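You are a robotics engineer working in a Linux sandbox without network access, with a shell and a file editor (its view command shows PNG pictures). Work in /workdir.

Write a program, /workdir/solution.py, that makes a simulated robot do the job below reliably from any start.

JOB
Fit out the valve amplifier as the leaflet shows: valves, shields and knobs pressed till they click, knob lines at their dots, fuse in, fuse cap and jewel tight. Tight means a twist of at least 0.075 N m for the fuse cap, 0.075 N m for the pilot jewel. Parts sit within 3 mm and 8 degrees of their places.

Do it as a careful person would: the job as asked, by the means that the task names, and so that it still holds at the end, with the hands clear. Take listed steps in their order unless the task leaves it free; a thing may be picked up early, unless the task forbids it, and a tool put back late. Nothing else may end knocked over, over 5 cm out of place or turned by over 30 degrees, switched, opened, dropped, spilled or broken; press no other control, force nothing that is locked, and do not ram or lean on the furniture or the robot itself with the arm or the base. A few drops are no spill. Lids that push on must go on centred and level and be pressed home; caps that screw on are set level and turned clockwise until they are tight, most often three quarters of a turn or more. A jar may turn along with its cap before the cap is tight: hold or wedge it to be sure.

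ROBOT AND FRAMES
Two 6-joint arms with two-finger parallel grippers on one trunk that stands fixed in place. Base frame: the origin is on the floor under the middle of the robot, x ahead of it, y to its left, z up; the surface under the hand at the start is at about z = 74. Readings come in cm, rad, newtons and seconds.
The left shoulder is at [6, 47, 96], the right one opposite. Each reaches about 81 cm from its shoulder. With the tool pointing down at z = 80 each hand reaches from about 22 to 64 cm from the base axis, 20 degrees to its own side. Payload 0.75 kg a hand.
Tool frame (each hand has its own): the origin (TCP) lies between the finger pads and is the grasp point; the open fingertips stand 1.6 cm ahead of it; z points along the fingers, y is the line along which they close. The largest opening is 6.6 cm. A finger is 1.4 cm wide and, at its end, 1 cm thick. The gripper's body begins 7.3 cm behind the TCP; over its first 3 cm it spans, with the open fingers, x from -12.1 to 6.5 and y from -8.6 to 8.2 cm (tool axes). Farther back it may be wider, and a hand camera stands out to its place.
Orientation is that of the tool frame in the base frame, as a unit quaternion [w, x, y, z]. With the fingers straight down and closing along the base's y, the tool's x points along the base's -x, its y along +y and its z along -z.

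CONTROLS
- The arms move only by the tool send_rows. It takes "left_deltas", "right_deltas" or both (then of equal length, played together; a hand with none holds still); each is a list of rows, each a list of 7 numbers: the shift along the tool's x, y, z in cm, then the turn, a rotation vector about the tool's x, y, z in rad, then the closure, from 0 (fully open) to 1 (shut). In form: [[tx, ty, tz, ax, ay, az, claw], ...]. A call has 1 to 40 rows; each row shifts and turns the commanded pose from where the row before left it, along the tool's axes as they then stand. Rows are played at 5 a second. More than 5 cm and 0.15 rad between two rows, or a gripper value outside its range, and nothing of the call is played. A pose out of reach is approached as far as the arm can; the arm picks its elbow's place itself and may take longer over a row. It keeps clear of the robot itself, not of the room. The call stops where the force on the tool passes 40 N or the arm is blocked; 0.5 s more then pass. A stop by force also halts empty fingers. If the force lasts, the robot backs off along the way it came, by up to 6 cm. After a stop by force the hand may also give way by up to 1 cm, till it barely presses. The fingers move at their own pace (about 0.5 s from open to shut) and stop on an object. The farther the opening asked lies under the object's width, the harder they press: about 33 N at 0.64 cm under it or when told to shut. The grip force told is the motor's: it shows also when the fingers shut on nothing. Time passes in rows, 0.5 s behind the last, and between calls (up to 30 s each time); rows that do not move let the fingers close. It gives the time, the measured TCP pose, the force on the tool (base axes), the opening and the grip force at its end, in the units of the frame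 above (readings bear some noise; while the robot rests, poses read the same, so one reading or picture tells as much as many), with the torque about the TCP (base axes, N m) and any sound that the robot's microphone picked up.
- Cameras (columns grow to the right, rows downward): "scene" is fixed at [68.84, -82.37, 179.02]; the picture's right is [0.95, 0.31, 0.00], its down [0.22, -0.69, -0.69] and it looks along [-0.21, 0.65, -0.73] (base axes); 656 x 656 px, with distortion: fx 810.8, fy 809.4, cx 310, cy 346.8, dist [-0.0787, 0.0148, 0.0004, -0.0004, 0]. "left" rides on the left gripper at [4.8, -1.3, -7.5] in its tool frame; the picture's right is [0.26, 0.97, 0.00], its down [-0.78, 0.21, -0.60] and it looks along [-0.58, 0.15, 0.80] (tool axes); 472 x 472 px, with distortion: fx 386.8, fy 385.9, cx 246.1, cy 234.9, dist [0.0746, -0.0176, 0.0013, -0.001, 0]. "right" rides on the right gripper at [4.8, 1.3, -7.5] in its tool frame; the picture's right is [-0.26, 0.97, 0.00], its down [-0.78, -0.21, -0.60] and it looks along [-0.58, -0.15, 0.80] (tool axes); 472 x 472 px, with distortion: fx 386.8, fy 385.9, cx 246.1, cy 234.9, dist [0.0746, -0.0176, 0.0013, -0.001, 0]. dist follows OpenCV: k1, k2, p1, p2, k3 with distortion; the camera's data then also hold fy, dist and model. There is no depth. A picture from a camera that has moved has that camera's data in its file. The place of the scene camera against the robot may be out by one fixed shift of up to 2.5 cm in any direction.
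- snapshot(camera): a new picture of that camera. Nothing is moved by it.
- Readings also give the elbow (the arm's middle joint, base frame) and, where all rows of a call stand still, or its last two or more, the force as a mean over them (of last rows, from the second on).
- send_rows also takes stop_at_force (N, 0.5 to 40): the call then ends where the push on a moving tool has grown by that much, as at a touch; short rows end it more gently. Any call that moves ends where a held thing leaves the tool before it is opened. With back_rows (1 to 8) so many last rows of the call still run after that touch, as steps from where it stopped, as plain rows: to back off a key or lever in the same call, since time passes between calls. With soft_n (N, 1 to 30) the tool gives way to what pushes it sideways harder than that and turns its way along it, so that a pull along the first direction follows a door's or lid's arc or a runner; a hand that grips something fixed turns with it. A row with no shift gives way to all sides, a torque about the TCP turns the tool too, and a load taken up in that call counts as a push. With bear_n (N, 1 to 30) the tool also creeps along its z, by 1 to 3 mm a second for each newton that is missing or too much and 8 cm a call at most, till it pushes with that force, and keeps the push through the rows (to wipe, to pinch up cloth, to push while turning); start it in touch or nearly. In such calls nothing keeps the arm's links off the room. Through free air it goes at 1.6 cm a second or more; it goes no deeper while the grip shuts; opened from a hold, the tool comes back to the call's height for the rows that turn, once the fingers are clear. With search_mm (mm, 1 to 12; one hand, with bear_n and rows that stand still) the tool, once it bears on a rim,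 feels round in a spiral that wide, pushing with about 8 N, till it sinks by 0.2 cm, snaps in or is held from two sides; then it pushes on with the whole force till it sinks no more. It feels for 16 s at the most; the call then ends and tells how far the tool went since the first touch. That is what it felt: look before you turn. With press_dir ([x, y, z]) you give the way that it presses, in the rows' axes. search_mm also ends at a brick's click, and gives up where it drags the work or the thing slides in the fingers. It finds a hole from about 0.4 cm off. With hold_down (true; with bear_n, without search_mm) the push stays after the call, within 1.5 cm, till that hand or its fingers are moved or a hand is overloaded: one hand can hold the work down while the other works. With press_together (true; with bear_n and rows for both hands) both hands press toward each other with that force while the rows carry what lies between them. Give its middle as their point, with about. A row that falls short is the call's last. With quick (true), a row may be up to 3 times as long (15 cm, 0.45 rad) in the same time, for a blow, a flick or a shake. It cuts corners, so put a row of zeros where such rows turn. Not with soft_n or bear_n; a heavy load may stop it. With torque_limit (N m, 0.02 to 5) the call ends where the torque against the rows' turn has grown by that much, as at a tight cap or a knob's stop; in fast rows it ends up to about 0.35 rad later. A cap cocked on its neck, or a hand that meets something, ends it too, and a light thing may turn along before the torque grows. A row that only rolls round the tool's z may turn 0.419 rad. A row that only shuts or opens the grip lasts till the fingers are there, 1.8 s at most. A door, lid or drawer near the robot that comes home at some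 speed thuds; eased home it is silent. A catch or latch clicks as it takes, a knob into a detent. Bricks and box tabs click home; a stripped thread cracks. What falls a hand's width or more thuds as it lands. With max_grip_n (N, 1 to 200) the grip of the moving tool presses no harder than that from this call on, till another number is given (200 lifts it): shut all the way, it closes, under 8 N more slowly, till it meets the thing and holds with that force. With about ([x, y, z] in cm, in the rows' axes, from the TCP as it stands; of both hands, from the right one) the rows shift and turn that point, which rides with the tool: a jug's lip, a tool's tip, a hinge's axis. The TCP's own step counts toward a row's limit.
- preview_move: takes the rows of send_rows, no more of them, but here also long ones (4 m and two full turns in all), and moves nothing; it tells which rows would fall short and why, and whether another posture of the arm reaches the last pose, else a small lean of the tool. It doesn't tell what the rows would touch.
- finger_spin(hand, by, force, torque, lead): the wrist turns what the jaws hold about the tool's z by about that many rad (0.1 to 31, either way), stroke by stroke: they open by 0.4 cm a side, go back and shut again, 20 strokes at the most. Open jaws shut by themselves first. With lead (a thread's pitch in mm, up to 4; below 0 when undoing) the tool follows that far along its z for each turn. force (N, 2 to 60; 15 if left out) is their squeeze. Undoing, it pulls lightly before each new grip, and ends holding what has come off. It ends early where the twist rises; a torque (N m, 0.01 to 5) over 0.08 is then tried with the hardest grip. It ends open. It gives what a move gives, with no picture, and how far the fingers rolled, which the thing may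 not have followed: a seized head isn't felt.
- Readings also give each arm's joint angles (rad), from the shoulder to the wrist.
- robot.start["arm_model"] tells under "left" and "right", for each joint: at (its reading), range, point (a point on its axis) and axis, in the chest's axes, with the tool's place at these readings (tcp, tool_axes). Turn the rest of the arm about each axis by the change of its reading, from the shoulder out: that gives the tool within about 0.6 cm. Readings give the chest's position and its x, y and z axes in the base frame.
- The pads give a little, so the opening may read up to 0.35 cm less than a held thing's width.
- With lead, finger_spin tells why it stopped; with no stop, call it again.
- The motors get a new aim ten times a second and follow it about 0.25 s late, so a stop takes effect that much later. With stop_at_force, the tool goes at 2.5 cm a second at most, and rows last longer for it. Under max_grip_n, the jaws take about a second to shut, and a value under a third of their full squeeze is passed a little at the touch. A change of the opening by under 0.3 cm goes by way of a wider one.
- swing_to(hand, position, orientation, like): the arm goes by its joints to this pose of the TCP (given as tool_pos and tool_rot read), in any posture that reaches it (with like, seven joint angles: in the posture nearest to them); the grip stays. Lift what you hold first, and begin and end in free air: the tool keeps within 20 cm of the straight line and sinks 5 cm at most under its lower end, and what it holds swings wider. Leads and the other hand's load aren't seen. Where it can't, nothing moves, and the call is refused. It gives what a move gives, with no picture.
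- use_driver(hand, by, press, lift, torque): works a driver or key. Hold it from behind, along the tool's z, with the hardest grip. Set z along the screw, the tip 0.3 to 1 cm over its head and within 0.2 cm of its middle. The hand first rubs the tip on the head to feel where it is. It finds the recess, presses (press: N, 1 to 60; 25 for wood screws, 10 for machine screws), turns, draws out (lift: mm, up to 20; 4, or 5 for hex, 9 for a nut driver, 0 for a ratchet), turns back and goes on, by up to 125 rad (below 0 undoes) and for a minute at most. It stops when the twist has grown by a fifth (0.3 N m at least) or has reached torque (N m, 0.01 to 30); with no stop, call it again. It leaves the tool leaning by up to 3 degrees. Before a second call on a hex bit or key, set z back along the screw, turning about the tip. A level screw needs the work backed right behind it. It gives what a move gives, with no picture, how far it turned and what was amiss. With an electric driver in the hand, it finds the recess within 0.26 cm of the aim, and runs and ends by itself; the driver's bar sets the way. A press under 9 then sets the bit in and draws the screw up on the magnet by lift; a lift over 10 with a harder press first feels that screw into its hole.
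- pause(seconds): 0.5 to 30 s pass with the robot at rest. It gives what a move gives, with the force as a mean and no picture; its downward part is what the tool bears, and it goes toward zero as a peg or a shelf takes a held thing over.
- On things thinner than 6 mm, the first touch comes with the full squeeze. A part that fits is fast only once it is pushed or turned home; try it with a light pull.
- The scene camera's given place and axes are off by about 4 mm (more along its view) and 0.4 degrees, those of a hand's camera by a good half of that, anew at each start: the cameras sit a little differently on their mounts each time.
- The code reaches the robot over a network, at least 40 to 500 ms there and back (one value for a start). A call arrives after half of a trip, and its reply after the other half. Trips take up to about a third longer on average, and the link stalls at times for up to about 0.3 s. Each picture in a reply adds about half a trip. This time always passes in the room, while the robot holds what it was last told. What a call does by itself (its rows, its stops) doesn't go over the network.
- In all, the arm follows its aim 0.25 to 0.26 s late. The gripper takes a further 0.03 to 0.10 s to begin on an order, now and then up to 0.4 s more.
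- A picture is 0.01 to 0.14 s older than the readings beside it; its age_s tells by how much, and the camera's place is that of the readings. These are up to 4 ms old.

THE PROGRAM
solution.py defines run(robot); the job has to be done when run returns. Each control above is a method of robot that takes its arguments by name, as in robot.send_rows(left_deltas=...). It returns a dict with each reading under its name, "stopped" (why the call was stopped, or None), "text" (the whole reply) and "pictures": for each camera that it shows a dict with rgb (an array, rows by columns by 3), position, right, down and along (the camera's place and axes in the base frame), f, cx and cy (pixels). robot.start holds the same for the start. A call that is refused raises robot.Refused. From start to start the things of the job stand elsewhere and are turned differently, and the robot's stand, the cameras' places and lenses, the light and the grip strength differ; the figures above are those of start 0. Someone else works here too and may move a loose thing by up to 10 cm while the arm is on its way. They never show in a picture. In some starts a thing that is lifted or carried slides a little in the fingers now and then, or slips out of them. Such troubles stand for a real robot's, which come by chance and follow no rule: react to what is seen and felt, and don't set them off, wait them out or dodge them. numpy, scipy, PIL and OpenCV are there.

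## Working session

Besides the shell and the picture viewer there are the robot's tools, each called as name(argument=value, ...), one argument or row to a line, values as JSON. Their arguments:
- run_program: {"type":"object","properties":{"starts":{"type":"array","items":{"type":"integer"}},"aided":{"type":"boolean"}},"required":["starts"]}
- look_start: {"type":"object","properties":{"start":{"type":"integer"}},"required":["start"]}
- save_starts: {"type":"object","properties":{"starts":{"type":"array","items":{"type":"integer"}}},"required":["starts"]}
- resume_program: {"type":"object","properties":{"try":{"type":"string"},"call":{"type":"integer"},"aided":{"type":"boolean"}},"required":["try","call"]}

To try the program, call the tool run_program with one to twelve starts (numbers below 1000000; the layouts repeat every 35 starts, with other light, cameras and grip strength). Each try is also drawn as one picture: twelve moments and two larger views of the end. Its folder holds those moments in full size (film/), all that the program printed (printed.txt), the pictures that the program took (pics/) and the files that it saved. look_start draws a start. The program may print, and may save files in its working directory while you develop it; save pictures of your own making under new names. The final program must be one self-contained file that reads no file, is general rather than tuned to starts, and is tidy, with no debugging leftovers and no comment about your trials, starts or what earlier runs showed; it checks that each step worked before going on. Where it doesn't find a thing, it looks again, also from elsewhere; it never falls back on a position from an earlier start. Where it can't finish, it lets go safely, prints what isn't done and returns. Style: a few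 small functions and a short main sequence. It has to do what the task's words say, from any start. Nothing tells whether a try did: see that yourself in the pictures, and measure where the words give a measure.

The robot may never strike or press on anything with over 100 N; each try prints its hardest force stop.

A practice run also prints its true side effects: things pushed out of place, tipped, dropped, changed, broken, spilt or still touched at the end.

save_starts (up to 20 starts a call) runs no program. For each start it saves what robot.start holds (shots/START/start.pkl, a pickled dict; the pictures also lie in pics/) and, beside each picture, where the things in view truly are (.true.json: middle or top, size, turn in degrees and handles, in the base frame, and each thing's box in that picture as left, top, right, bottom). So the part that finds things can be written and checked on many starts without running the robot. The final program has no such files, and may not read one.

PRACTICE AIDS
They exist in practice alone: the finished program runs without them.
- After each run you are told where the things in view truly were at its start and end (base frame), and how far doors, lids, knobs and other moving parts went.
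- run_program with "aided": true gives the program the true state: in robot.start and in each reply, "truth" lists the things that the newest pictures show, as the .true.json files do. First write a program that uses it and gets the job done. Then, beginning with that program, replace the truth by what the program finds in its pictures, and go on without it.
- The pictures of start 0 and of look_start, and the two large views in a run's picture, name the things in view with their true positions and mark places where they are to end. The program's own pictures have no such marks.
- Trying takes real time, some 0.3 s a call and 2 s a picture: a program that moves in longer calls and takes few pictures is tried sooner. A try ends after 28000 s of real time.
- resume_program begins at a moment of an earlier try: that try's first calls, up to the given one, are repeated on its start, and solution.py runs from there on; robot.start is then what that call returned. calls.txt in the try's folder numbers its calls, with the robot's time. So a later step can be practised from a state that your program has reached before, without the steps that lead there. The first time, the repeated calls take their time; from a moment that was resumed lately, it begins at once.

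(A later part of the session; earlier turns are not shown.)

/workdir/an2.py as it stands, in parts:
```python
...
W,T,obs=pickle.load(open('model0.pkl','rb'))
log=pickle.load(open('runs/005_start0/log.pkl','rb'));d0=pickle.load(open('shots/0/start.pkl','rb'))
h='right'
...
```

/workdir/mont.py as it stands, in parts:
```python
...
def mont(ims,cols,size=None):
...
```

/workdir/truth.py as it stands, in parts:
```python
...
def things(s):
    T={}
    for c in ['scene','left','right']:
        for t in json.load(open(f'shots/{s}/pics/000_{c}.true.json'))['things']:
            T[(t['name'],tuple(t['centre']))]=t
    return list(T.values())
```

run_program(
  starts=[14,20,16,11],
  aided=true,
)

```text
start 14: the program ran to its end; ended at 113 s after 78 calls; force stops 1, the hardest at 40 N; side effects: none; picture: runs/008_start14/film.png
truly, at the start (base frame, cm): amplifier chassis middle [58.1, -23.1, 79.7], turned -48.0 degrees; glass fuse middle [39.6, -3.1, 76.0], turned -45.0 degrees; rectifier valve middle [61.3, 9.0, 75.5], turned -53.0 degrees; power valve middle [42.1, 19.4, 77.9], turned 53.0 degrees; power valve middle [49.8, 7.1, 78.4], turned -45.0 degrees; preamp valve middle [39.0, 4.2, 77.6], turned -45.0 degrees; valve shield middle [36.5, 13.2, 77.1], turned -153.0 degrees; preamp valve middle [43.0, 0.3, 77.6], turned -45.0 degrees; valve shield middle [46.4, 3.7, 78.7], turned -45.0 degrees; preamp valve middle [47.0, -3.7, 77.6], turned -45.0 degrees; valve shield middle [50.3, -0.3, 78.7], turned -45.0 degrees; pointer knob middle [23.5, -8.2, 75.0], turned 106.0 degrees; pointer knob middle [31.1, -14.8, 75.0], turned -35.0 degrees; pointer knob middle [41.0, -19.2, 74.8], turned -92.0 degrees; pointer knob middle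 [32.2, -2.5, 76.4], turned -45.0 degrees; pointer knob middle [36.2, -6.5, 76.4], turned -45.0 degrees
truly, at the end (base frame, cm): amplifier chassis middle [58.1, -23.1, 79.7], turned -48.0 degrees; rectifier valve middle [61.3, 9.0, 75.5], turned -53.0 degrees; power valve middle [42.1, 19.4, 77.9], turned 53.0 degrees; power valve middle [49.8, 7.1, 78.4], turned -45.0 degrees; preamp valve middle [39.0, 4.2, 77.6], turned -45.0 degrees; valve shield middle [36.5, 13.2, 77.1], turned -153.0 degrees; preamp valve middle [43.0, 0.3, 77.6], turned -45.0 degrees; valve shield middle [46.4, 3.7, 78.7], turned -45.0 degrees; preamp valve middle [47.0, -3.7, 77.6], turned -45.0 degrees; valve shield middle [50.3, -0.3, 78.7], turned -45.0 degrees; pointer knob middle [23.5, -8.2, 75.0], turned 106.0 degrees; pointer knob middle [31.1, -14.8, 75.0], turned -35.0 degrees; pointer knob middle [41.0, -19.2, 74.8], turned -92.0 degrees; pointer knob middle [32.2, -2.5, 76.4], turned -45.0 degrees; pointer knob middle [36.2, -6.5, 76.4], turned -45.0 degrees; fuse cap middle [32.6, 7.4, 75.1], turned -134.0 degrees
stopped in row 5 (left hand): the force on the tool passed its limit at 40 N (the readings are from after the stop); the commanded pose is now the measured one

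start 20: the program ran to its end; ended at 99 s after 74 calls; force stops 0; side effects: none; picture: runs/008_start20/film.png
truly, at the start (base frame, cm): amplifier chassis middle [59.7, -26.3, 79.7], turned -45.0 degrees; glass fuse middle [46.7, -3.1, 76.0], turned -45.0 degrees; rectifier valve middle [64.6, -2.7, 78.6], turned -125.0 degrees; power valve middle [58.4, 18.5, 75.6], turned 120.0 degrees; power valve middle [64.7, 12.5, 75.6], turned -50.0 degrees; preamp valve middle [46.1, 4.2, 77.6], turned -45.0 degrees; valve shield middle [49.5, 7.6, 78.7], turned -45.0 degrees; preamp valve middle [50.1, 0.3, 77.6], turned -45.0 degrees; valve shield middle [53.5, 3.7, 78.7], turned -45.0 degrees; preamp valve middle [54.0, -3.7, 77.6], turned -45.0 degrees; valve shield middle [57.4, -0.3, 78.7], turned -45.0 degrees; pointer knob middle [34.2, -6.5, 76.4], turned 56.0 degrees; pointer knob middle [34.5, -14.3, 74.8], turned 36.0 degrees; pointer knob middle [38.1, -18.4, 74.8], turned -3.0 degrees; pointer knob middle [33.4, 3.4, 74.8], turned -168.0 degrees; pointer knob middle [43.3, -6.5, 76.4], turned -45.0 degrees
truly, at the end (base frame, cm): amplifier chassis middle [59.7, -26.3, 79.7], turned -45.0 degrees; glass fuse middle [46.7, -3.1, 76.0], turned -45.0 degrees; rectifier valve middle [64.6, -2.7, 78.6], turned -125.0 degrees; power valve middle [58.4, 18.5, 75.6], turned 120.0 degrees; power valve middle [64.7, 12.5, 75.6], turned -50.0 degrees; preamp valve middle [46.1, 4.2, 77.6], turned -45.0 degrees; valve shield middle [49.5, 7.6, 78.7], turned -45.0 degrees; preamp valve middle [50.1, 0.3, 77.6], turned -45.0 degrees; valve shield middle [53.5, 3.7, 78.7], turned -45.0 degrees; preamp valve middle [54.0, -3.7, 77.6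], turned -45.0 degrees; valve shield middle [57.4, -0.3, 78.7], turned -45.0 degrees; pointer knob middle [34.2, -6.5, 76.4], turned 56.0 degrees; pointer knob middle [34.5, -14.3, 74.8], turned 36.0 degrees; pointer knob middle [38.1, -18.4, 74.8], turned -3.0 degrees; pointer knob middle [33.4, 3.4, 74.8], turned -168.0 degrees; pointer knob middle [43.3, -6.5, 76.4], turned -45.0 degrees

start 16: the program ran to its end; ended at 95 s after 72 calls; force stops 0; side effects: none; picture: runs/008_start16/film.png
truly, at the start (base frame, cm): amplifier chassis middle [58.4, -14.1, 79.7], turned -49.0 degrees; glass fuse middle [43.1, 7.5, 76.0], turned -45.0 degrees; rectifier valve middle [67.2, 17.4, 75.6], turned 106.0 degrees; power valve middle [49.2, 31.8, 75.6], turned 1.0 degrees; power valve middle [53.3, 17.7, 78.4], turned -45.0 degrees; preamp valve middle [40.9, 27.6, 76.7], turned 57.0 degrees; valve shield middle [46.0, 18.2, 78.7], turned -45.0 degrees; preamp valve middle [46.5, 10.9, 77.6], turned -45.0 degrees; valve shield middle [49.9, 14.3, 78.7], turned -45.0 degrees; preamp valve middle [50.5, 6.9, 77.6], turned -45.0 degrees; valve shield middle [53.9, 10.3, 78.7], turned -45.0 degrees; pointer knob middle [30.1, -1.7, 74.8], turned 19.0 degrees; pointer knob middle [36.3, 0.7, 76.4], turned -45.0 degrees; pointer knob middle [33.5, -7.5, 74.8], turned -40.0 degrees; pointer knob middle [30.7, 12.9, 74.8], turned 59.0 degrees; pointer knob middle [39.7, 4.1, 76.4], turned -45.0 degrees
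truly, at the end (base frame, cm): amplifier chassis middle [58.4, -14.1, 79.7], turned -49.0 degrees; glass fuse middle [43.1, 7.5, 76.0], turned -45.0 degrees; rectifier valve middle [67.2, 17.4, 75.6], turned 106.0 degrees; power valve middle [49.2, 31.8, 75.6], turned 1.0 degrees; power valve middle [53.3, 17.7, 78.4], turned -45.0 degrees; preamp valve middle [40.9, 27.6, 76.7], turned 57.0 degrees; valve shield middle [46.0, 18.2, 78.7], turned -45.0 degrees; preamp valve middle [46.5, 10.9, 77.6], turned -45.0 degrees; valve shield middle [49.9, 14.3, 78.7], turned -45.0 degrees; preamp valve middle [50.5, 6.9, 77.6], turned -45.0 degrees; valve shield middle [53.9, 10.3, 78.7], turned -45.0 degrees; pointer knob middle [30.1, -1.7, 74.8], turned 19.0 degrees; pointer knob middle [36.3, 0.7, 76.4], turned -45.0 degrees; pointer knob middle [33.5, -7.5, 74.8], turned -40.0 degrees; pointer knob middle [30.7, 12.9, 74.8], turned 59.0 degrees; pointer knob middle [39.7, 4.1, 76.4], turned -45.0 degrees

start 11: the program ran to its end; ended at 103 s after 78 calls; force stops 1, the hardest at 40 N; side effects: none; picture: runs/008_start11/film.png
truly, at the start (base frame, cm): amplifier chassis middle [64.5, -8.5, 79.7], turned -43.0 degrees; glass fuse middle [46.7, 11.0, 76.0], turned -45.0 degrees; rectifier valve middle [67.2, 11.7, 78.6], turned -9.0 degrees; power valve middle [49.2, 32.6, 77.9], turned -68.0 degrees; power valve middle [73.3, 24.2, 77.9], turned -46.0 degrees; preamp valve middle [45.3, 26.4, 76.7], turned 10.0 degrees; valve shield middle [49.5, 21.8, 78.7], turned -45.0 degrees; preamp valve middle [50.1, 14.4, 77.6], turned -45.0 degrees; valve shield middle [53.5, 17.8, 78.7], turned -45.0 degrees; preamp valve middle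 [54.0, 10.5, 77.6], turned -45.0 degrees; valve shield middle [57.4, 13.9, 78.7], turned -45.0 degrees; pointer knob middle [32.9, 2.8, 74.8], turned -22.0 degrees; pointer knob middle [34.5, -0.7, 74.8], turned -118.0 degrees; pointer knob middle [38.0, -3.7, 74.8], turned -34.0 degrees; pointer knob middle [39.3, 11.6, 76.4], turned -45.0 degrees; pointer knob middle [43.3, 7.6, 76.4], turned -45.0 degrees
truly, at the end (base frame, cm): amplifier chassis middle [64.5, -8.5, 79.7], turned -43.0 degrees; glass fuse middle [46.7, 11.0, 76.0], turned -45.0 degrees; rectifier valve middle [67.2, 11.7, 78.6], turned -9.0 degrees; power valve middle [49.2, 32.6, 77.9], turned -68.0 degrees; power valve middle [73.3, 24.2, 77.9], turned -46.0 degrees; preamp valve middle [45.3, 26.4, 76.7], turned 10.0 degrees; valve shield middle [49.5, 21.8, 78.7], turned -45.0 degrees; preamp valve middle [50.1, 14.4, 77.6], turned -45.0 degrees; valve shield middle [53.5, 17.8, 78.7], turned -45.0 degrees; preamp valve middle [54.0, 10.5, 77.6], turned -45.0 degrees; valve shield middle [57.4, 13.9, 78.7], turned -45.0 degrees; pointer knob middle [32.9, 2.8, 74.8], turned -22.0 degrees; pointer knob middle [34.5, -0.7, 74.8], turned -118.0 degrees; pointer knob middle [38.0, -3.7, 74.8], turned -34.0 degrees; pointer knob middle [39.3, 11.6, 76.4], turned -45.0 degrees; pointer knob middle [43.3, 7.6, 76.4], turned -45.0 degrees
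stopped in row 8 (left hand): the force on the tool passed its limit at 40 N (the readings are from after the stop); the commanded pose is now the measured one
```

```bash
cd /workdir; cat > show.py <<'E'
import sys,pickle;from mont import *
log=pickle.load(open(sys.argv[1]+'/log.pkl','rb'))[0]
sel=eval(sys.argv[2]) if len(sys.argv)>2 else range(len(log));sz=int(sys.argv[3]) if len(sys.argv)>3 else 300;cols=int(sys.argv[4]) if len(sys.argv)>4 else 6
ims=[]
for i in sel:
    for c,p in log[i]['pics'].items():
        im=cv2.resize(p['rgb'][...,::-1],(sz,sz),interpolation=cv2.INTER_AREA if sz<472 else cv2.INTER_CUBIC);cv2.putText(im,f'{i}{c[0]}',(5,20),0,.6,(0,255,0),2);ims.append(im)
cv2.imwrite('v/z.png',mont(ims,cols))
E
python3 show.py runs/008_start14 "range(len(log))" 230 7
```

```text
(no output)
```

View /workdir/v/z.png

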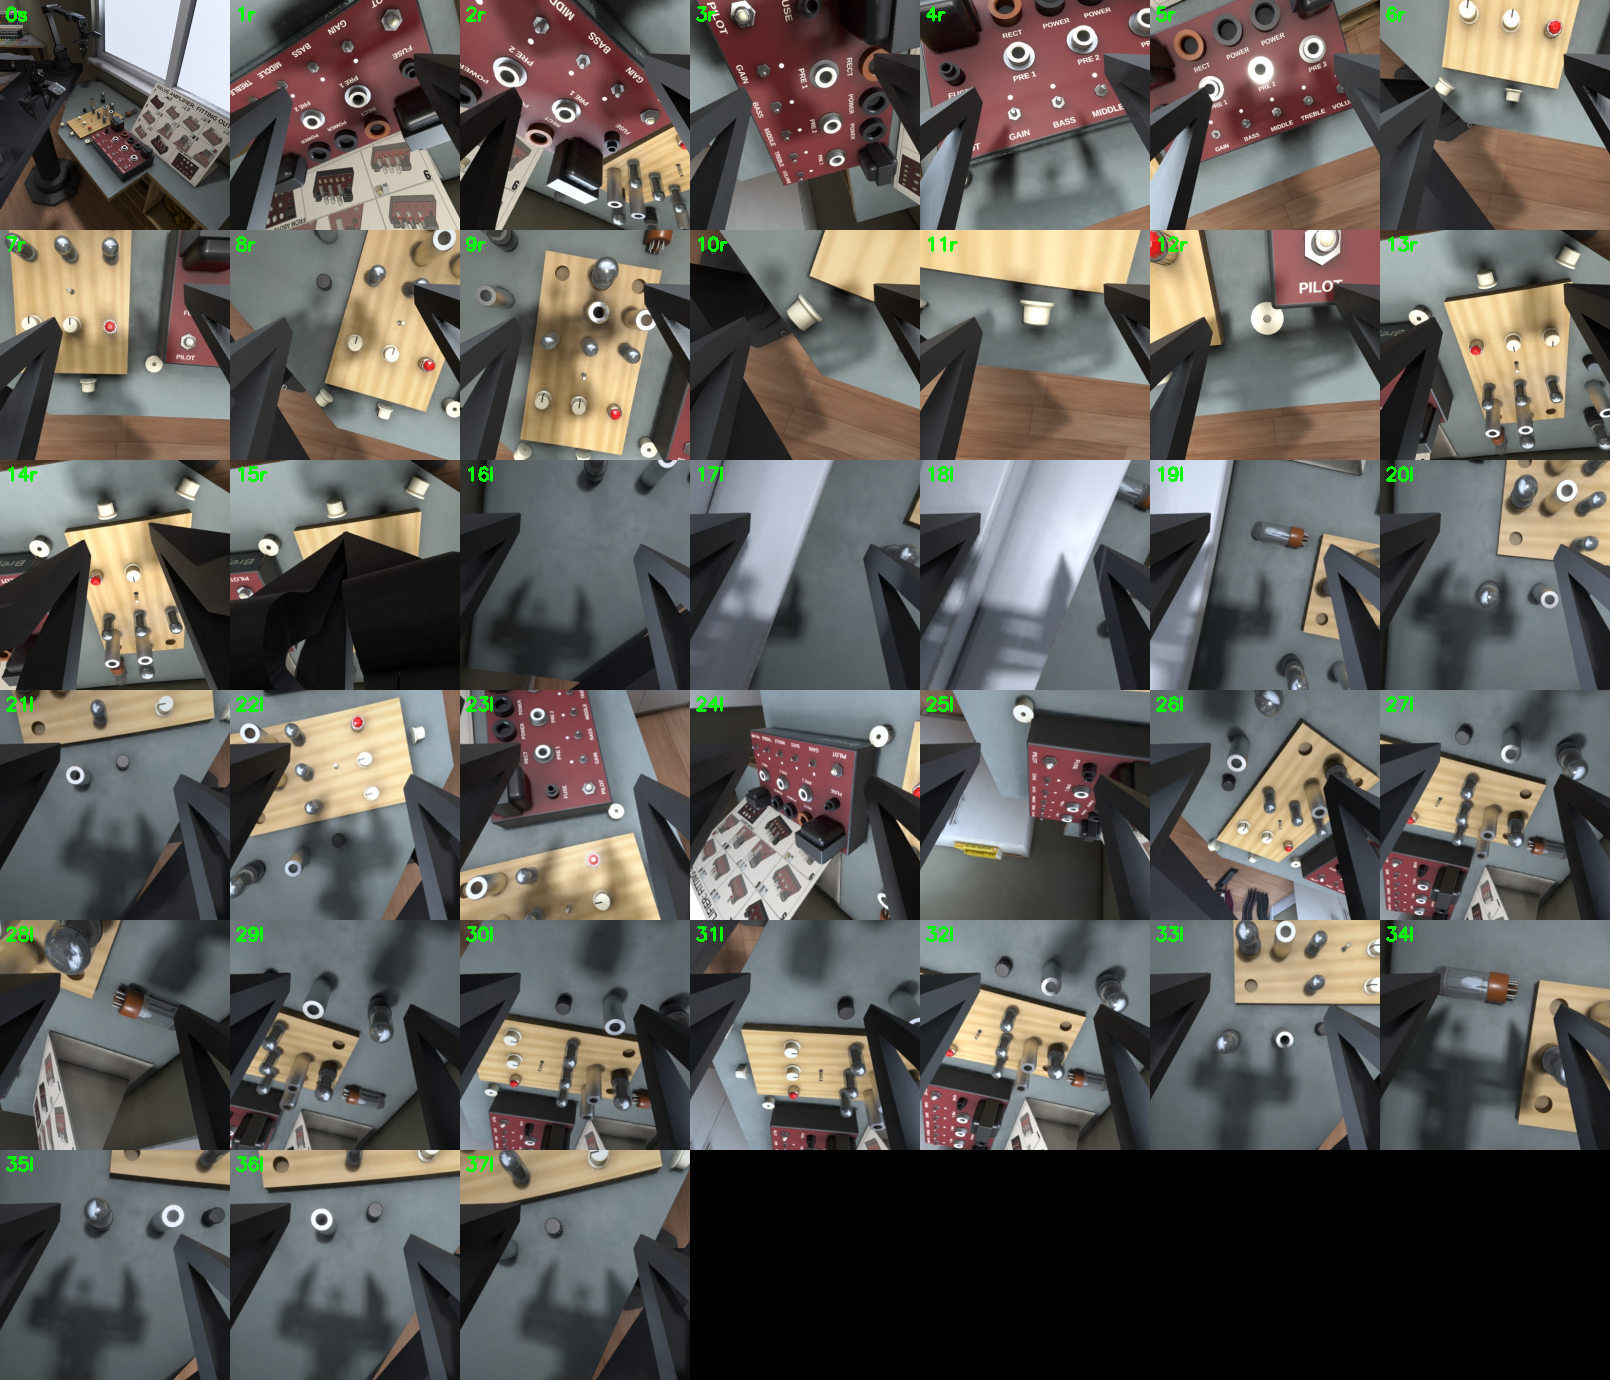

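```bash
cd /workdir; ls -la; cat kin.py; cat cam.py; cat e5.py; cat truth.py show.py mont.py
```

```text
total 17616
drwxr-xr-x  7 agent agent     4096 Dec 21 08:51 .
drwxr-xr-x 22 root  root      4096 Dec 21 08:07 ..
-rw-r--r--  1 agent agent    11095 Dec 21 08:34 D0.pkl
-rw-r--r--  1 agent agent      786 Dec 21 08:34 an1.py
-rw-r--r--  1 agent agent     1625 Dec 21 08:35 an2.py
-rw-r--r--  1 agent agent     2072 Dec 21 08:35 an3.py
-rw-r--r--  1 agent agent     1037 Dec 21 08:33 cam.py
-rw-r--r--  1 agent agent     2283 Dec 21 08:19 e2.py
-rw-r--r--  1 agent agent      735 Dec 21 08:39 e3.py
-rw-r--r--  1 agent agent     1143 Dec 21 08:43 e4.py
-rw-r--r--  1 agent agent     2934 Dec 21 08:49 e5.py
-rw-r--r--  1 agent agent     1933 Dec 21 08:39 kin.py
-rw-r--r--  1 agent agent      747 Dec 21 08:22 mk1.py
-rw-r--r--  1 agent agent     3706 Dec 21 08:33 mk2.py
-rw-r--r--  1 agent agent 17929114 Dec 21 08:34 model0.pkl
-rw-r--r--  1 agent agent      436 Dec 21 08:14 mont.py
drwxr-xr-x  2 agent agent     4096 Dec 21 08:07 pics
drwxr-xr-x 12 agent agent     4096 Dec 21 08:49 runs
drwxr-xr-x 37 agent agent     4096 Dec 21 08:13 shots
-rw-r--r--  1 agent agent      525 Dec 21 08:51 show.py
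-rw-r--r--  1 agent agent     4867 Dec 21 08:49 solution.py
drwxr-xr-x  3 agent agent     4096 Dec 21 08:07 start0
-rw-r--r--  1 agent agent      251 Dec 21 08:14 truth.py
drwxr-xr-x  2 agent agent     4096 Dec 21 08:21 v
import numpy as np, pickle
from scipy.spatial.transform import Rotation as Rot
SIDE={'left':-1,'right':1}
def rv(w): return Rot.from_rotvec(w).as_matrix()
def vr(R): return Rot.from_matrix(R).as_rotvec()
def Rz(a): c,s=np.cos(a),np.sin(a); return np.array([[c,-s,0],[s,c,0],[0,0,1.]])
def Ry(a): c,s=np.cos(a),np.sin(a); return np.array([[c,0,s],[0,1.,0],[-s,0,c]])
L1,L2,L3,A1=30.587,30.0,19.975,0.196
def sh(h): return np.array([6.,-47*SIDE[h],96.])
def fk(h,q):
    s=SIDE[h];B=Rz(s*q[0]);F=B@Ry(q[1]+q[2])
    R=F@Rz(s*q[3])@Ry(q[4])@Rz(s*q[5])
    return sh(h)+L1*(B@Ry(q[1]+A1))[:,2]+L2*F[:,2]+L3*R[:,2],R
def ik(h,p,R,L=60.5):
    s=SIDE[h];w=p-L3*R[:,2]-sh(h);d=np.linalg.norm(w)
    if d>L: return None
    az=np.arctan2(w[1],w[0]);e=np.arccos((d*d-L1*L1-L2*L2)/(2*L1*L2))
    a=np.arccos(w[2]/d)-np.arctan2(L2*np.sin(e),L1+L2*np.cos(e))
    M=(Rz(az)@Ry(a+e)).T@R
    return np.array([s*az,a-A1,e+A1,s*np.arctan2(M[1,2],M[0,2]),np.arccos(M[2,2]),s*np.arctan2(M[2,1],-M[2,0])])
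def pose(r,h):
    q=r[h+'_tool_rot']; return np.array(r[h+'_tool_pos'],float), Rot.from_quat([q[1],q[2],q[3],q[0]]).as_matrix()
def joints(r,h): return np.array(r[h+'_joint angles'])[[0,1,3,4,5,6]]
def ori(h,p,tilt,roll=0,swing=0):
    d=np.asarray(p)-sh(h)
    return Rz(np.arctan2(d[1],d[0])+np.radians(swing))@Ry(np.pi-np.radians(tilt))@Rz(np.radians(roll))
def rows(p0,R0,p1,R1,claw,step=3,ang=0.13,tail=0):
    w=vr(R0.T@R1)
    n=max(1,int(np.ceil(max(np.linalg.norm(p1-p0)/step,np.linalg.norm(w)/ang))))
    out=[];R=R0
    for i in range(n):
        out.append([*(R.T@(p1-p0)/n),*(w/n),claw]);R=R@rv(w/n)
    return [[float(x) for x in r] for r in out]+[[0,0,0,0,0,0,claw]]*tail
def quat(R): q=Rot.from_matrix(R).as_quat(); return [float(x) for x in (q[3],*q[:3])]
def jac(h,q):
    p,R=fk(h,q);J=np.zeros((6,6))
    for i in range(6):
        d=np.zeros(6);d[i]=1e-5;P,Q=fk(h,q+d);J[:3,i]=(P-p)/1e-5;J[3:,i]=vr(Q@R.T)/1e-5
    return J
import numpy as np,cv2,json,pickle
def Kof(p): return np.array([[p['f'],0,p['cx']],[0,p['fy'],p['cy']],[0,0,1.]]),np.array(p['dist'],float)
def Rof(p): return np.array([p['right'],p['down'],p['along']],float).T
def proj(p,X,R=None,t=None):
    R=Rof(p) if R is None else R; t=np.array(p['position']) if t is None else t
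    K,d=Kof(p); Y=(np.asarray(X,float).reshape(-1,3)-t)@R
    z=np.maximum(Y[:,2],1e-3);x=np.clip(Y[:,0]/z,-1.5,1.5);y=np.clip(Y[:,1]/z,-1.5,1.5);r=x*x+y*y;g=1+r*(d[0]+r*(d[1]+r*d[4]))
    return np.stack([K[0,0]*(x*g+2*d[2]*x*y+d[3]*(r+2*x*x))+K[0,2],K[1,1]*(y*g+d[2]*(r+2*y*y)+2*d[3]*x*y)+K[1,2]],-1)
def rzm(a):
    a=np.radians(a);return np.array([[np.cos(a),-np.sin(a),0],[np.sin(a),np.cos(a),0],[0,0,1]])
def ortho(p,c,yaw,z,w,h,s,R=None,t=None):
    u,v=np.meshgrid((np.arange(int(w*s))+.5)/s-w/2,h/2-(np.arange(int(h*s))+.5)/s)
    X=np.stack([u,v,0*u],-1).reshape(-1,3)@rzm(yaw).T+[c[0],c[1],z]
    m=proj(p,X,R,t).reshape(*u.shape,2).astype(np.float32)
    return cv2.remap(p['rgb'],m,None,cv2.INTER_CUBIC)
def run(robot):
    r=robot.start;log=[];T={}
    def note(r):
        for t in r.get('truth',[]): T[(t['name'],tuple(t['centre']))]=t
    note(r)
    cmd={h:ik(h,*pose(r,h)) for h in SIDE}
    def goq(h,q,claw=0):
        q0=cmd[h];n=1
        while True:
            P=[fk(h,q0+(q-q0)*i/n) for i in range(n+1)]
            rr=[[*(a[1].T@(b[0]-a[0])),*vr(a[1].T@b[1]),claw] for a,b in zip(P,P[1:])]
            if all(np.linalg.norm(x[:3])<4.5 and np.linalg.norm(x[3:6])<.145 for x in rr): break
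            n+=1
        rr=[[float(v) for v in x] for x in rr]+[[0,0,0,0,0,0,claw]]*2
        for i in range(0,len(rr),40):
            r=robot.send_rows(**{h+'_deltas':rr[i:i+40]})
            if r['stopped']: print(r['stopped'])
        cmd[h]=q;return r
    def snap(h,r,tag,c=None):
        s=robot.snapshot(camera=c or h);note(s);log.append(dict(h=h,r={k:v for k,v in r.items() if k not in('truth','text')},pics=s['pictures'],tag=tag,cmd=cmd[h]))
    def view(h,X,dist,tilt,roll,tag='v',claw=0,swing=0):
        X=np.array(X,float);s=SIDE[h]
        for t in range(tilt,70,4):
            R=ori(h,X,t,roll,swing);d=np.array([-.45,-.14*s,.88]);d/=np.linalg.norm(d)
            p=X-R@(d*dist+[4.8,1.3*s,-7.5]);q=ik(h,p,R,59)
            if q is not None and q[4]>.15 and abs(q[5])<3.03: break
        else: print('no view',h,X,dist,tilt,roll);return
        snap(h,goq(h,q,claw),tag)
    def park(h):
        p=np.array([28,-32*SIDE[h],102.]);return goq(h,ik(h,p,ori(h,p,0,cmd[h][5]*SIDE[h]*57)))
    ch=[t for t in T.values() if 'chassis' in t['name']][0];C=lambda x,y:np.r_[ch['centre'][:2],79]+Rz(np.radians(ch['yaw']))@[x,y,0]
    park('left');r=park('right');snap('right',r,'scene','scene')
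    h='right'
    view(h,C(-3,-2),24,0,0,'c');view(h,C(-3,-2),22,10,-70,'c');view(h,C(-3,-2),22,10,70,'c');view(h,C(-3,-2),22,45,165,'c');view(h,C(3,-2),26,25,165,'c')
    for X in [(30,-12),(42,-10),(33,2),(44,5)]: view(h,[*X,74],30,28,165)
    loose=lambda:[t for t in T.values() if 'chassis' not in t['name'] and t['foot_top_z'][0]<74.1]
    for t in loose():
        if 'knob' in t['name'] and t['centre'][1]<5: view(h,t['centre'],16,20,165,t['name'])
    view(h,[36,-10,74],30,0,0,'f',0)
    for c in (.5,1): view(h,[36,-10,74],30,0,0,'f',c)
    park(h);h='left'
    for X in [(34,28),(48,30),(62,26),(64,12),(50,14),(35,10),(40,-2)]: view(h,[*X,74],30,28,-165)
    view(h,C(-8,-2),26,30,-165,'c');view(h,C(-8,-2),26,20,-80,'c');view(h,C(-6,-2),28,10,0,'c');view(h,[45,10,75],30,0,70,'c')
    view(h,[45,12,75],30,0,0,'v')
    for t in loose():
        if 'knob' not in t['name']:
            c=t['centre'];view(h,c,19 if t['tilt'] else 22,0,0,t['name'])
    view(h,[45,12,75],30,0,0,'v');view(h,[45,12,75],30,28,-165,'v')
    for t in loose():
        if 'knob' not in t['name']:
            c=t['centre'];view(h,c,18 if t['tilt'] else 22,28,-165,t['name'])
    pickle.dump((log,list(T.values()),robot.start),open('log.pkl','wb'))
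import json,pickle,numpy as np
def things(s):
    T={}
    for c in ['scene','left','right']:
        for t in json.load(open(f'shots/{s}/pics/000_{c}.true.json'))['things']:
            T[(t['name'],tuple(t['centre']))]=t
    return list(T.values())
import sys,pickle;from mont import *
log=pickle.load(open(sys.argv[1]+'/log.pkl','rb'))[0]
sel=eval(sys.argv[2]) if len(sys.argv)>2 else range(len(log));sz=int(sys.argv[3]) if len(sys.argv)>3 else 300;cols=int(sys.argv[4]) if len(sys.argv)>4 else 6
ims=[]
for i in sel:
    for c,p in log[i]['pics'].items():
        im=cv2.resize(p['rgb'][...,::-1],(sz,sz),interpolation=cv2.INTER_AREA if sz<472 else cv2.INTER_CUBIC);cv2.putText(im,f'{i}{c[0]}',(5,20),0,.6,(0,255,0),2);ims.append(im)
cv2.imwrite('v/z.png',mont(ims,cols))
import sys,cv2,numpy as np
def mont(ims,cols,size=None):
    if size: ims=[cv2.resize(i,size,interpolation=cv2.INTER_AREA if i.shape[1]>size[0] else cv2.INTER_CUBIC) for i in ims]
    h=max(i.shape[0] for i in ims);w=max(i.shape[1] for i in ims)
    rows=(len(ims)+cols-1)//cols
    o=np.zeros((rows*h,cols*w,3),np.uint8)
    for k,i in enumerate(ims):
        r,c=divmod(k,cols);o[r*h:r*h+i.shape[0],c*w:c*w+i.shape[1]]=i
    return o
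```

View /workdir/start0/pics/000_scene.png

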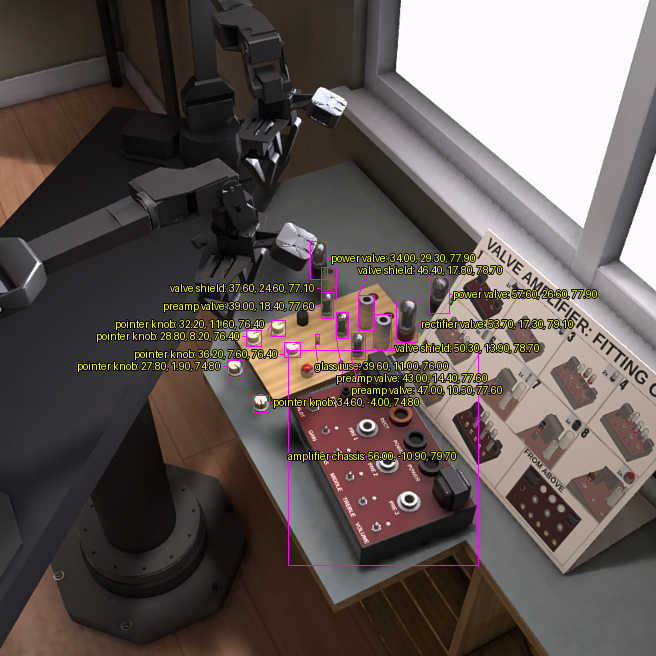

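```bash
cd /workdir; cat > lay.py <<'E'
from truth import *
from cam import rzm
for s in range(35):
    T=things(s)
    ch=[t for t in T if 'chassis' in t['name']][0]
    f=[t for t in T if 'glass fuse' in t['name']]
    o=[]
    for t in T:
        if 'chassis' in t['name']: continue
        if t['foot_top_z'][0]<74.2 or t.get('tilt'):
            o.append('%s(%.0f,%.0f%s)'%(t['name'].split()[0][:4] if 'valve'!=t['name'].split()[0] else 'shld',t['centre'][0],t['centre'][1],(' T%d y%d'%(t['tilt'],t['yaw']) if t.get('tilt') else '')))
    print(s,len(T),'ch',ch['centre'][:2],ch['yaw'],'f',f[0]['centre'][:2] if f else None,' '.join(o))
print(T[0]);print([t for t in T if t.get('tilt')])
E
python lay.py; ls runs; cat runs/008_start14/printed.txt | head -30;  cat runs/008_start11/printed.txt | head -30
```

```text
0 16 ch [56.0, -10.9] -50.0 f [39.6, 11.0] powe(34,29) powe(58,27) shld(38,25) poin(28,2) poin(35,-4)
1 16 ch [56.4, -23.4] -48.0 f [39.6, -3.1] rect(60,8) powe(42,23) shld(37,16) poin(26,-9 T87 y122)
2 16 ch [59.4, -26.3] -46.0 f [43.1, -6.6] powe(49,19) powe(56,11) prea(44,13) poin(35,-19) poin(38,-21) poin(30,-2)
3 16 ch [56.3, -4.1] -46.0 f [39.6, 18.1] rect(57,20) prea(42,36) poin(26,19) poin(30,1) poin(27,23)
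4 16 ch [62.6, -18.5] -51.0 f None rect(70,13) powe(59,25 T92 y-35) powe(65,18) shld(64,0) poin(34,-5)
5 16 ch [61.0, -13.7] -47.0 f [43.1, 7.5] rect(66,19 T92 y-41) powe(54,28) shld(42,24) poin(33,-4) poin(39,-7)
6 16 ch [64.1, -15.1] -47.0 f [46.7, 4.0] powe(46,22) prea(41,16) poin(33,-7) poin(42,-10) poin(33,9)
7 16 ch [58.9, -20.7] -44.0 f [46.7, 4.0] rect(70,14 T91 y119) powe(48,25) prea(40,20) poin(33,7) poin(34,-4) poin(37,-8) poin(35,14)
8 16 ch [59.4, -21.9] -44.0 f [43.1, 0.4] rect(65,8) powe(68,14) poin(30,4) poin(34,-10) poin(37,-14)
9 16 ch [63.7, -8.4] -46.0 f [46.7, 11.0] powe(44,28) prea(38,27) poin(35,-3) poin(35,15)
10 16 ch [55.0, -11.1] -53.0 f [39.6, 11.0] rect(62,23 T91 y-41) shld(60,9)
11 16 ch [64.5, -8.5] -43.0 f [46.7, 11.0] rect(67,12) powe(49,33) powe(73,24) prea(45,26) poin(33,3 T180 y-22) poin(34,-1) poin(38,-4)
12 16 ch [62.7, -16.1] -43.0 f [46.7, 4.0] rect(68,17 T91 y-50) powe(48,24) prea(40,20) poin(34,-6) poin(42,-15) poin(34,7)
13 16 ch [55.3, -18.2] -45.0 f [39.6, 4.0] rect(63,5) powe(52,22) shld(55,0)
14 16 ch [58.1, -23.1] -48.0 f [39.6, -3.1] rect(61,9 T91 y-53) powe(42,19) shld(36,13) poin(24,-8 T90 y106) poin(31,-15 T87 y-35) poin(41,-19 T180 y-92)
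15 16 ch [54.7, -11.8] -39.0 f [39.6, 11.0] rect(63,11 T88 y46) powe(40,31) powe(67,22) prea(35,24) poin(28,1)
16 16 ch [58.4, -14.1] -49.0 f [43.1, 7.5] rect(67,17 T91 y106) powe(49,32 T91 y1) prea(41,28) poin(30,-2) poin(34,-8) poin(31,13)
17 16 ch [58.3, -13.1] -45.0 f [43.1, 7.5] rect(65,12) powe(56,24) powe(63,21 T92 y142) prea(60,5) poin(29,8 T87 y-138) poin(36,-5)
18 16 ch [61.8, -19.0] -50.0 f [46.7, 4.0] prea(34,17) shld(43,21) poin(33,-7) poin(39,-8)
19 16 ch [53.2, -19.0] -49.0 f [39.6, 4.0] rect(62,9) powe(45,29 T91 y8) poin(25,5) poin(30,-7)
20 16 ch [59.7, -26.3] -45.0 f [46.7, -3.1] rect(65,-3) powe(58,18 T92 y120) powe(65,12 T92 y-50) poin(34,-14) poin(38,-18 T180 y-3) poin(33,3)
21 16 ch [62.2, -11.0] -55.0 f [43.1, 7.5] powe(51,31) powe(65,24) shld(38,23) poin(30,1 T87 y147) poin(37,-7) poin(32,12)
22 16 ch [58.9, -14.0] -45.0 f [43.1, 7.5] rect(68,11) shld(62,2) poin(30,-3) poin(40,-13)
23 16 ch [57.1, -9.4] -40.0 f [39.6, 11.0] powe(50,35 T92 y147) prea(30,25) shld(39,27) poin(27,3 T90 y142) poin(29,-0) poin(35,-4) poin(29,16)
24 16 ch [66.9, -13.8] -40.0 f [46.7, 4.0] powe(43,21) powe(66,13) prea(38,15) poin(33,-4) poin(38,-11) poin(34,9)
25 16 ch [63.9, -15.3] -45.0 f [46.7, 4.0] prea(43,22) poin(32,-6) poin(36,-7) poin(40,-13 T180 y88) poin(34,10)
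26 16 ch [66.2, -15.1] -57.0 f [46.7, 4.0] shld(44,22) poin(32,3) poin(34,-6) poin(38,-10) poin(35,10)
27 16 ch [57.8, -21.7] -43.0 f [43.1, 0.4] powe(44,24) powe(59,19 T92 y-49) shld(40,16) poin(31,-6 T87 y-42) poin(32,-13 T180 y-50) poin(32,7)
28 16 ch [63.0, -16.6] -50.0 f [46.7, 4.0] rect(74,12) powe(55,26) shld(43,20) poin(29,4 T180 y-73) poin(34,-4) poin(39,-8) poin(36,11)
29 16 ch [61.5, -12.8] -44.0 f [46.7, 11.0] rect(66,14) powe(54,32) powe(61,30 T92 y-46) prea(40,27) poin(33,13) poin(34,2) poin(41,-4) poin(32,17)
30 16 ch [57.9, -16.3] -46.0 f [39.6, 4.0] rect(62,12) poin(27,6) poin(30,10)
31 16 ch [63.8, -10.8] -44.0 f [43.1, 7.5] rect(67,19 T91 y113) powe(50,27) powe(59,24 T92 y131) prea(37,20) shld(42,25) poin(28,2) poin(31,-3) poin(38,-8)
32 16 ch [54.2, -12.8] -45.0 f [39.6, 11.0] rect(58,16) powe(50,30) shld(39,27) poin(32,0) poin(34,-4 T88 y128) poin(25,15)
33 16 ch [55.9, -18.6] -44.0 f [39.6, 4.0] rect(58,8) prea(38,20) poin(24,2 T87 y117) poin(30,-8) poin(33,-13)
34 16 ch [58.2, -9.3] -47.0 f [39.6, 11.0] rect(64,18) powe(38,32 T92 y43) powe(67,24) shld(39,26) poin(29,0 T90 y-53) poin(32,-4)
{'name': 'amplifier chassis', 'centre': [58.2, -9.3, 79.7], 'size': [28.0, 18.0, 11.4], 'yaw': -47.0, 'tilt': 0, 'foot_top_z': [74.0, 85.4], 'box': [153, 123, 432, 413]}
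[{'name': 'power valve', 'centre': [38.5, 31.5, 75.6], 'size': [3.2, 3.2, 7.9], 'yaw': 43.0, 'tilt': 92, 'foot_top_z': [73.2, 77.9]}, {'name': 'pointer knob', 'centre': [29.0, 0.0, 75.0], 'size': [2.2, 2.2, 1.7], 'yaw': -53.0, 'tilt': 90, 'foot_top_z': [73.6, 76.5]}]
003_start14
004_start0
005_start0
006_start0
007_start0
007_start11
008_start11
008_start14
008_start16
008_start20
stopped in row 5 (left hand): the force on the tool passed its limit at 40 N (the readings are from after the stop); the commanded pose is now the measured one
stopped in row 8 (left hand): the force on the tool passed its limit at 40 N (the readings are from after the stop); the commanded pose is now the measured one
```

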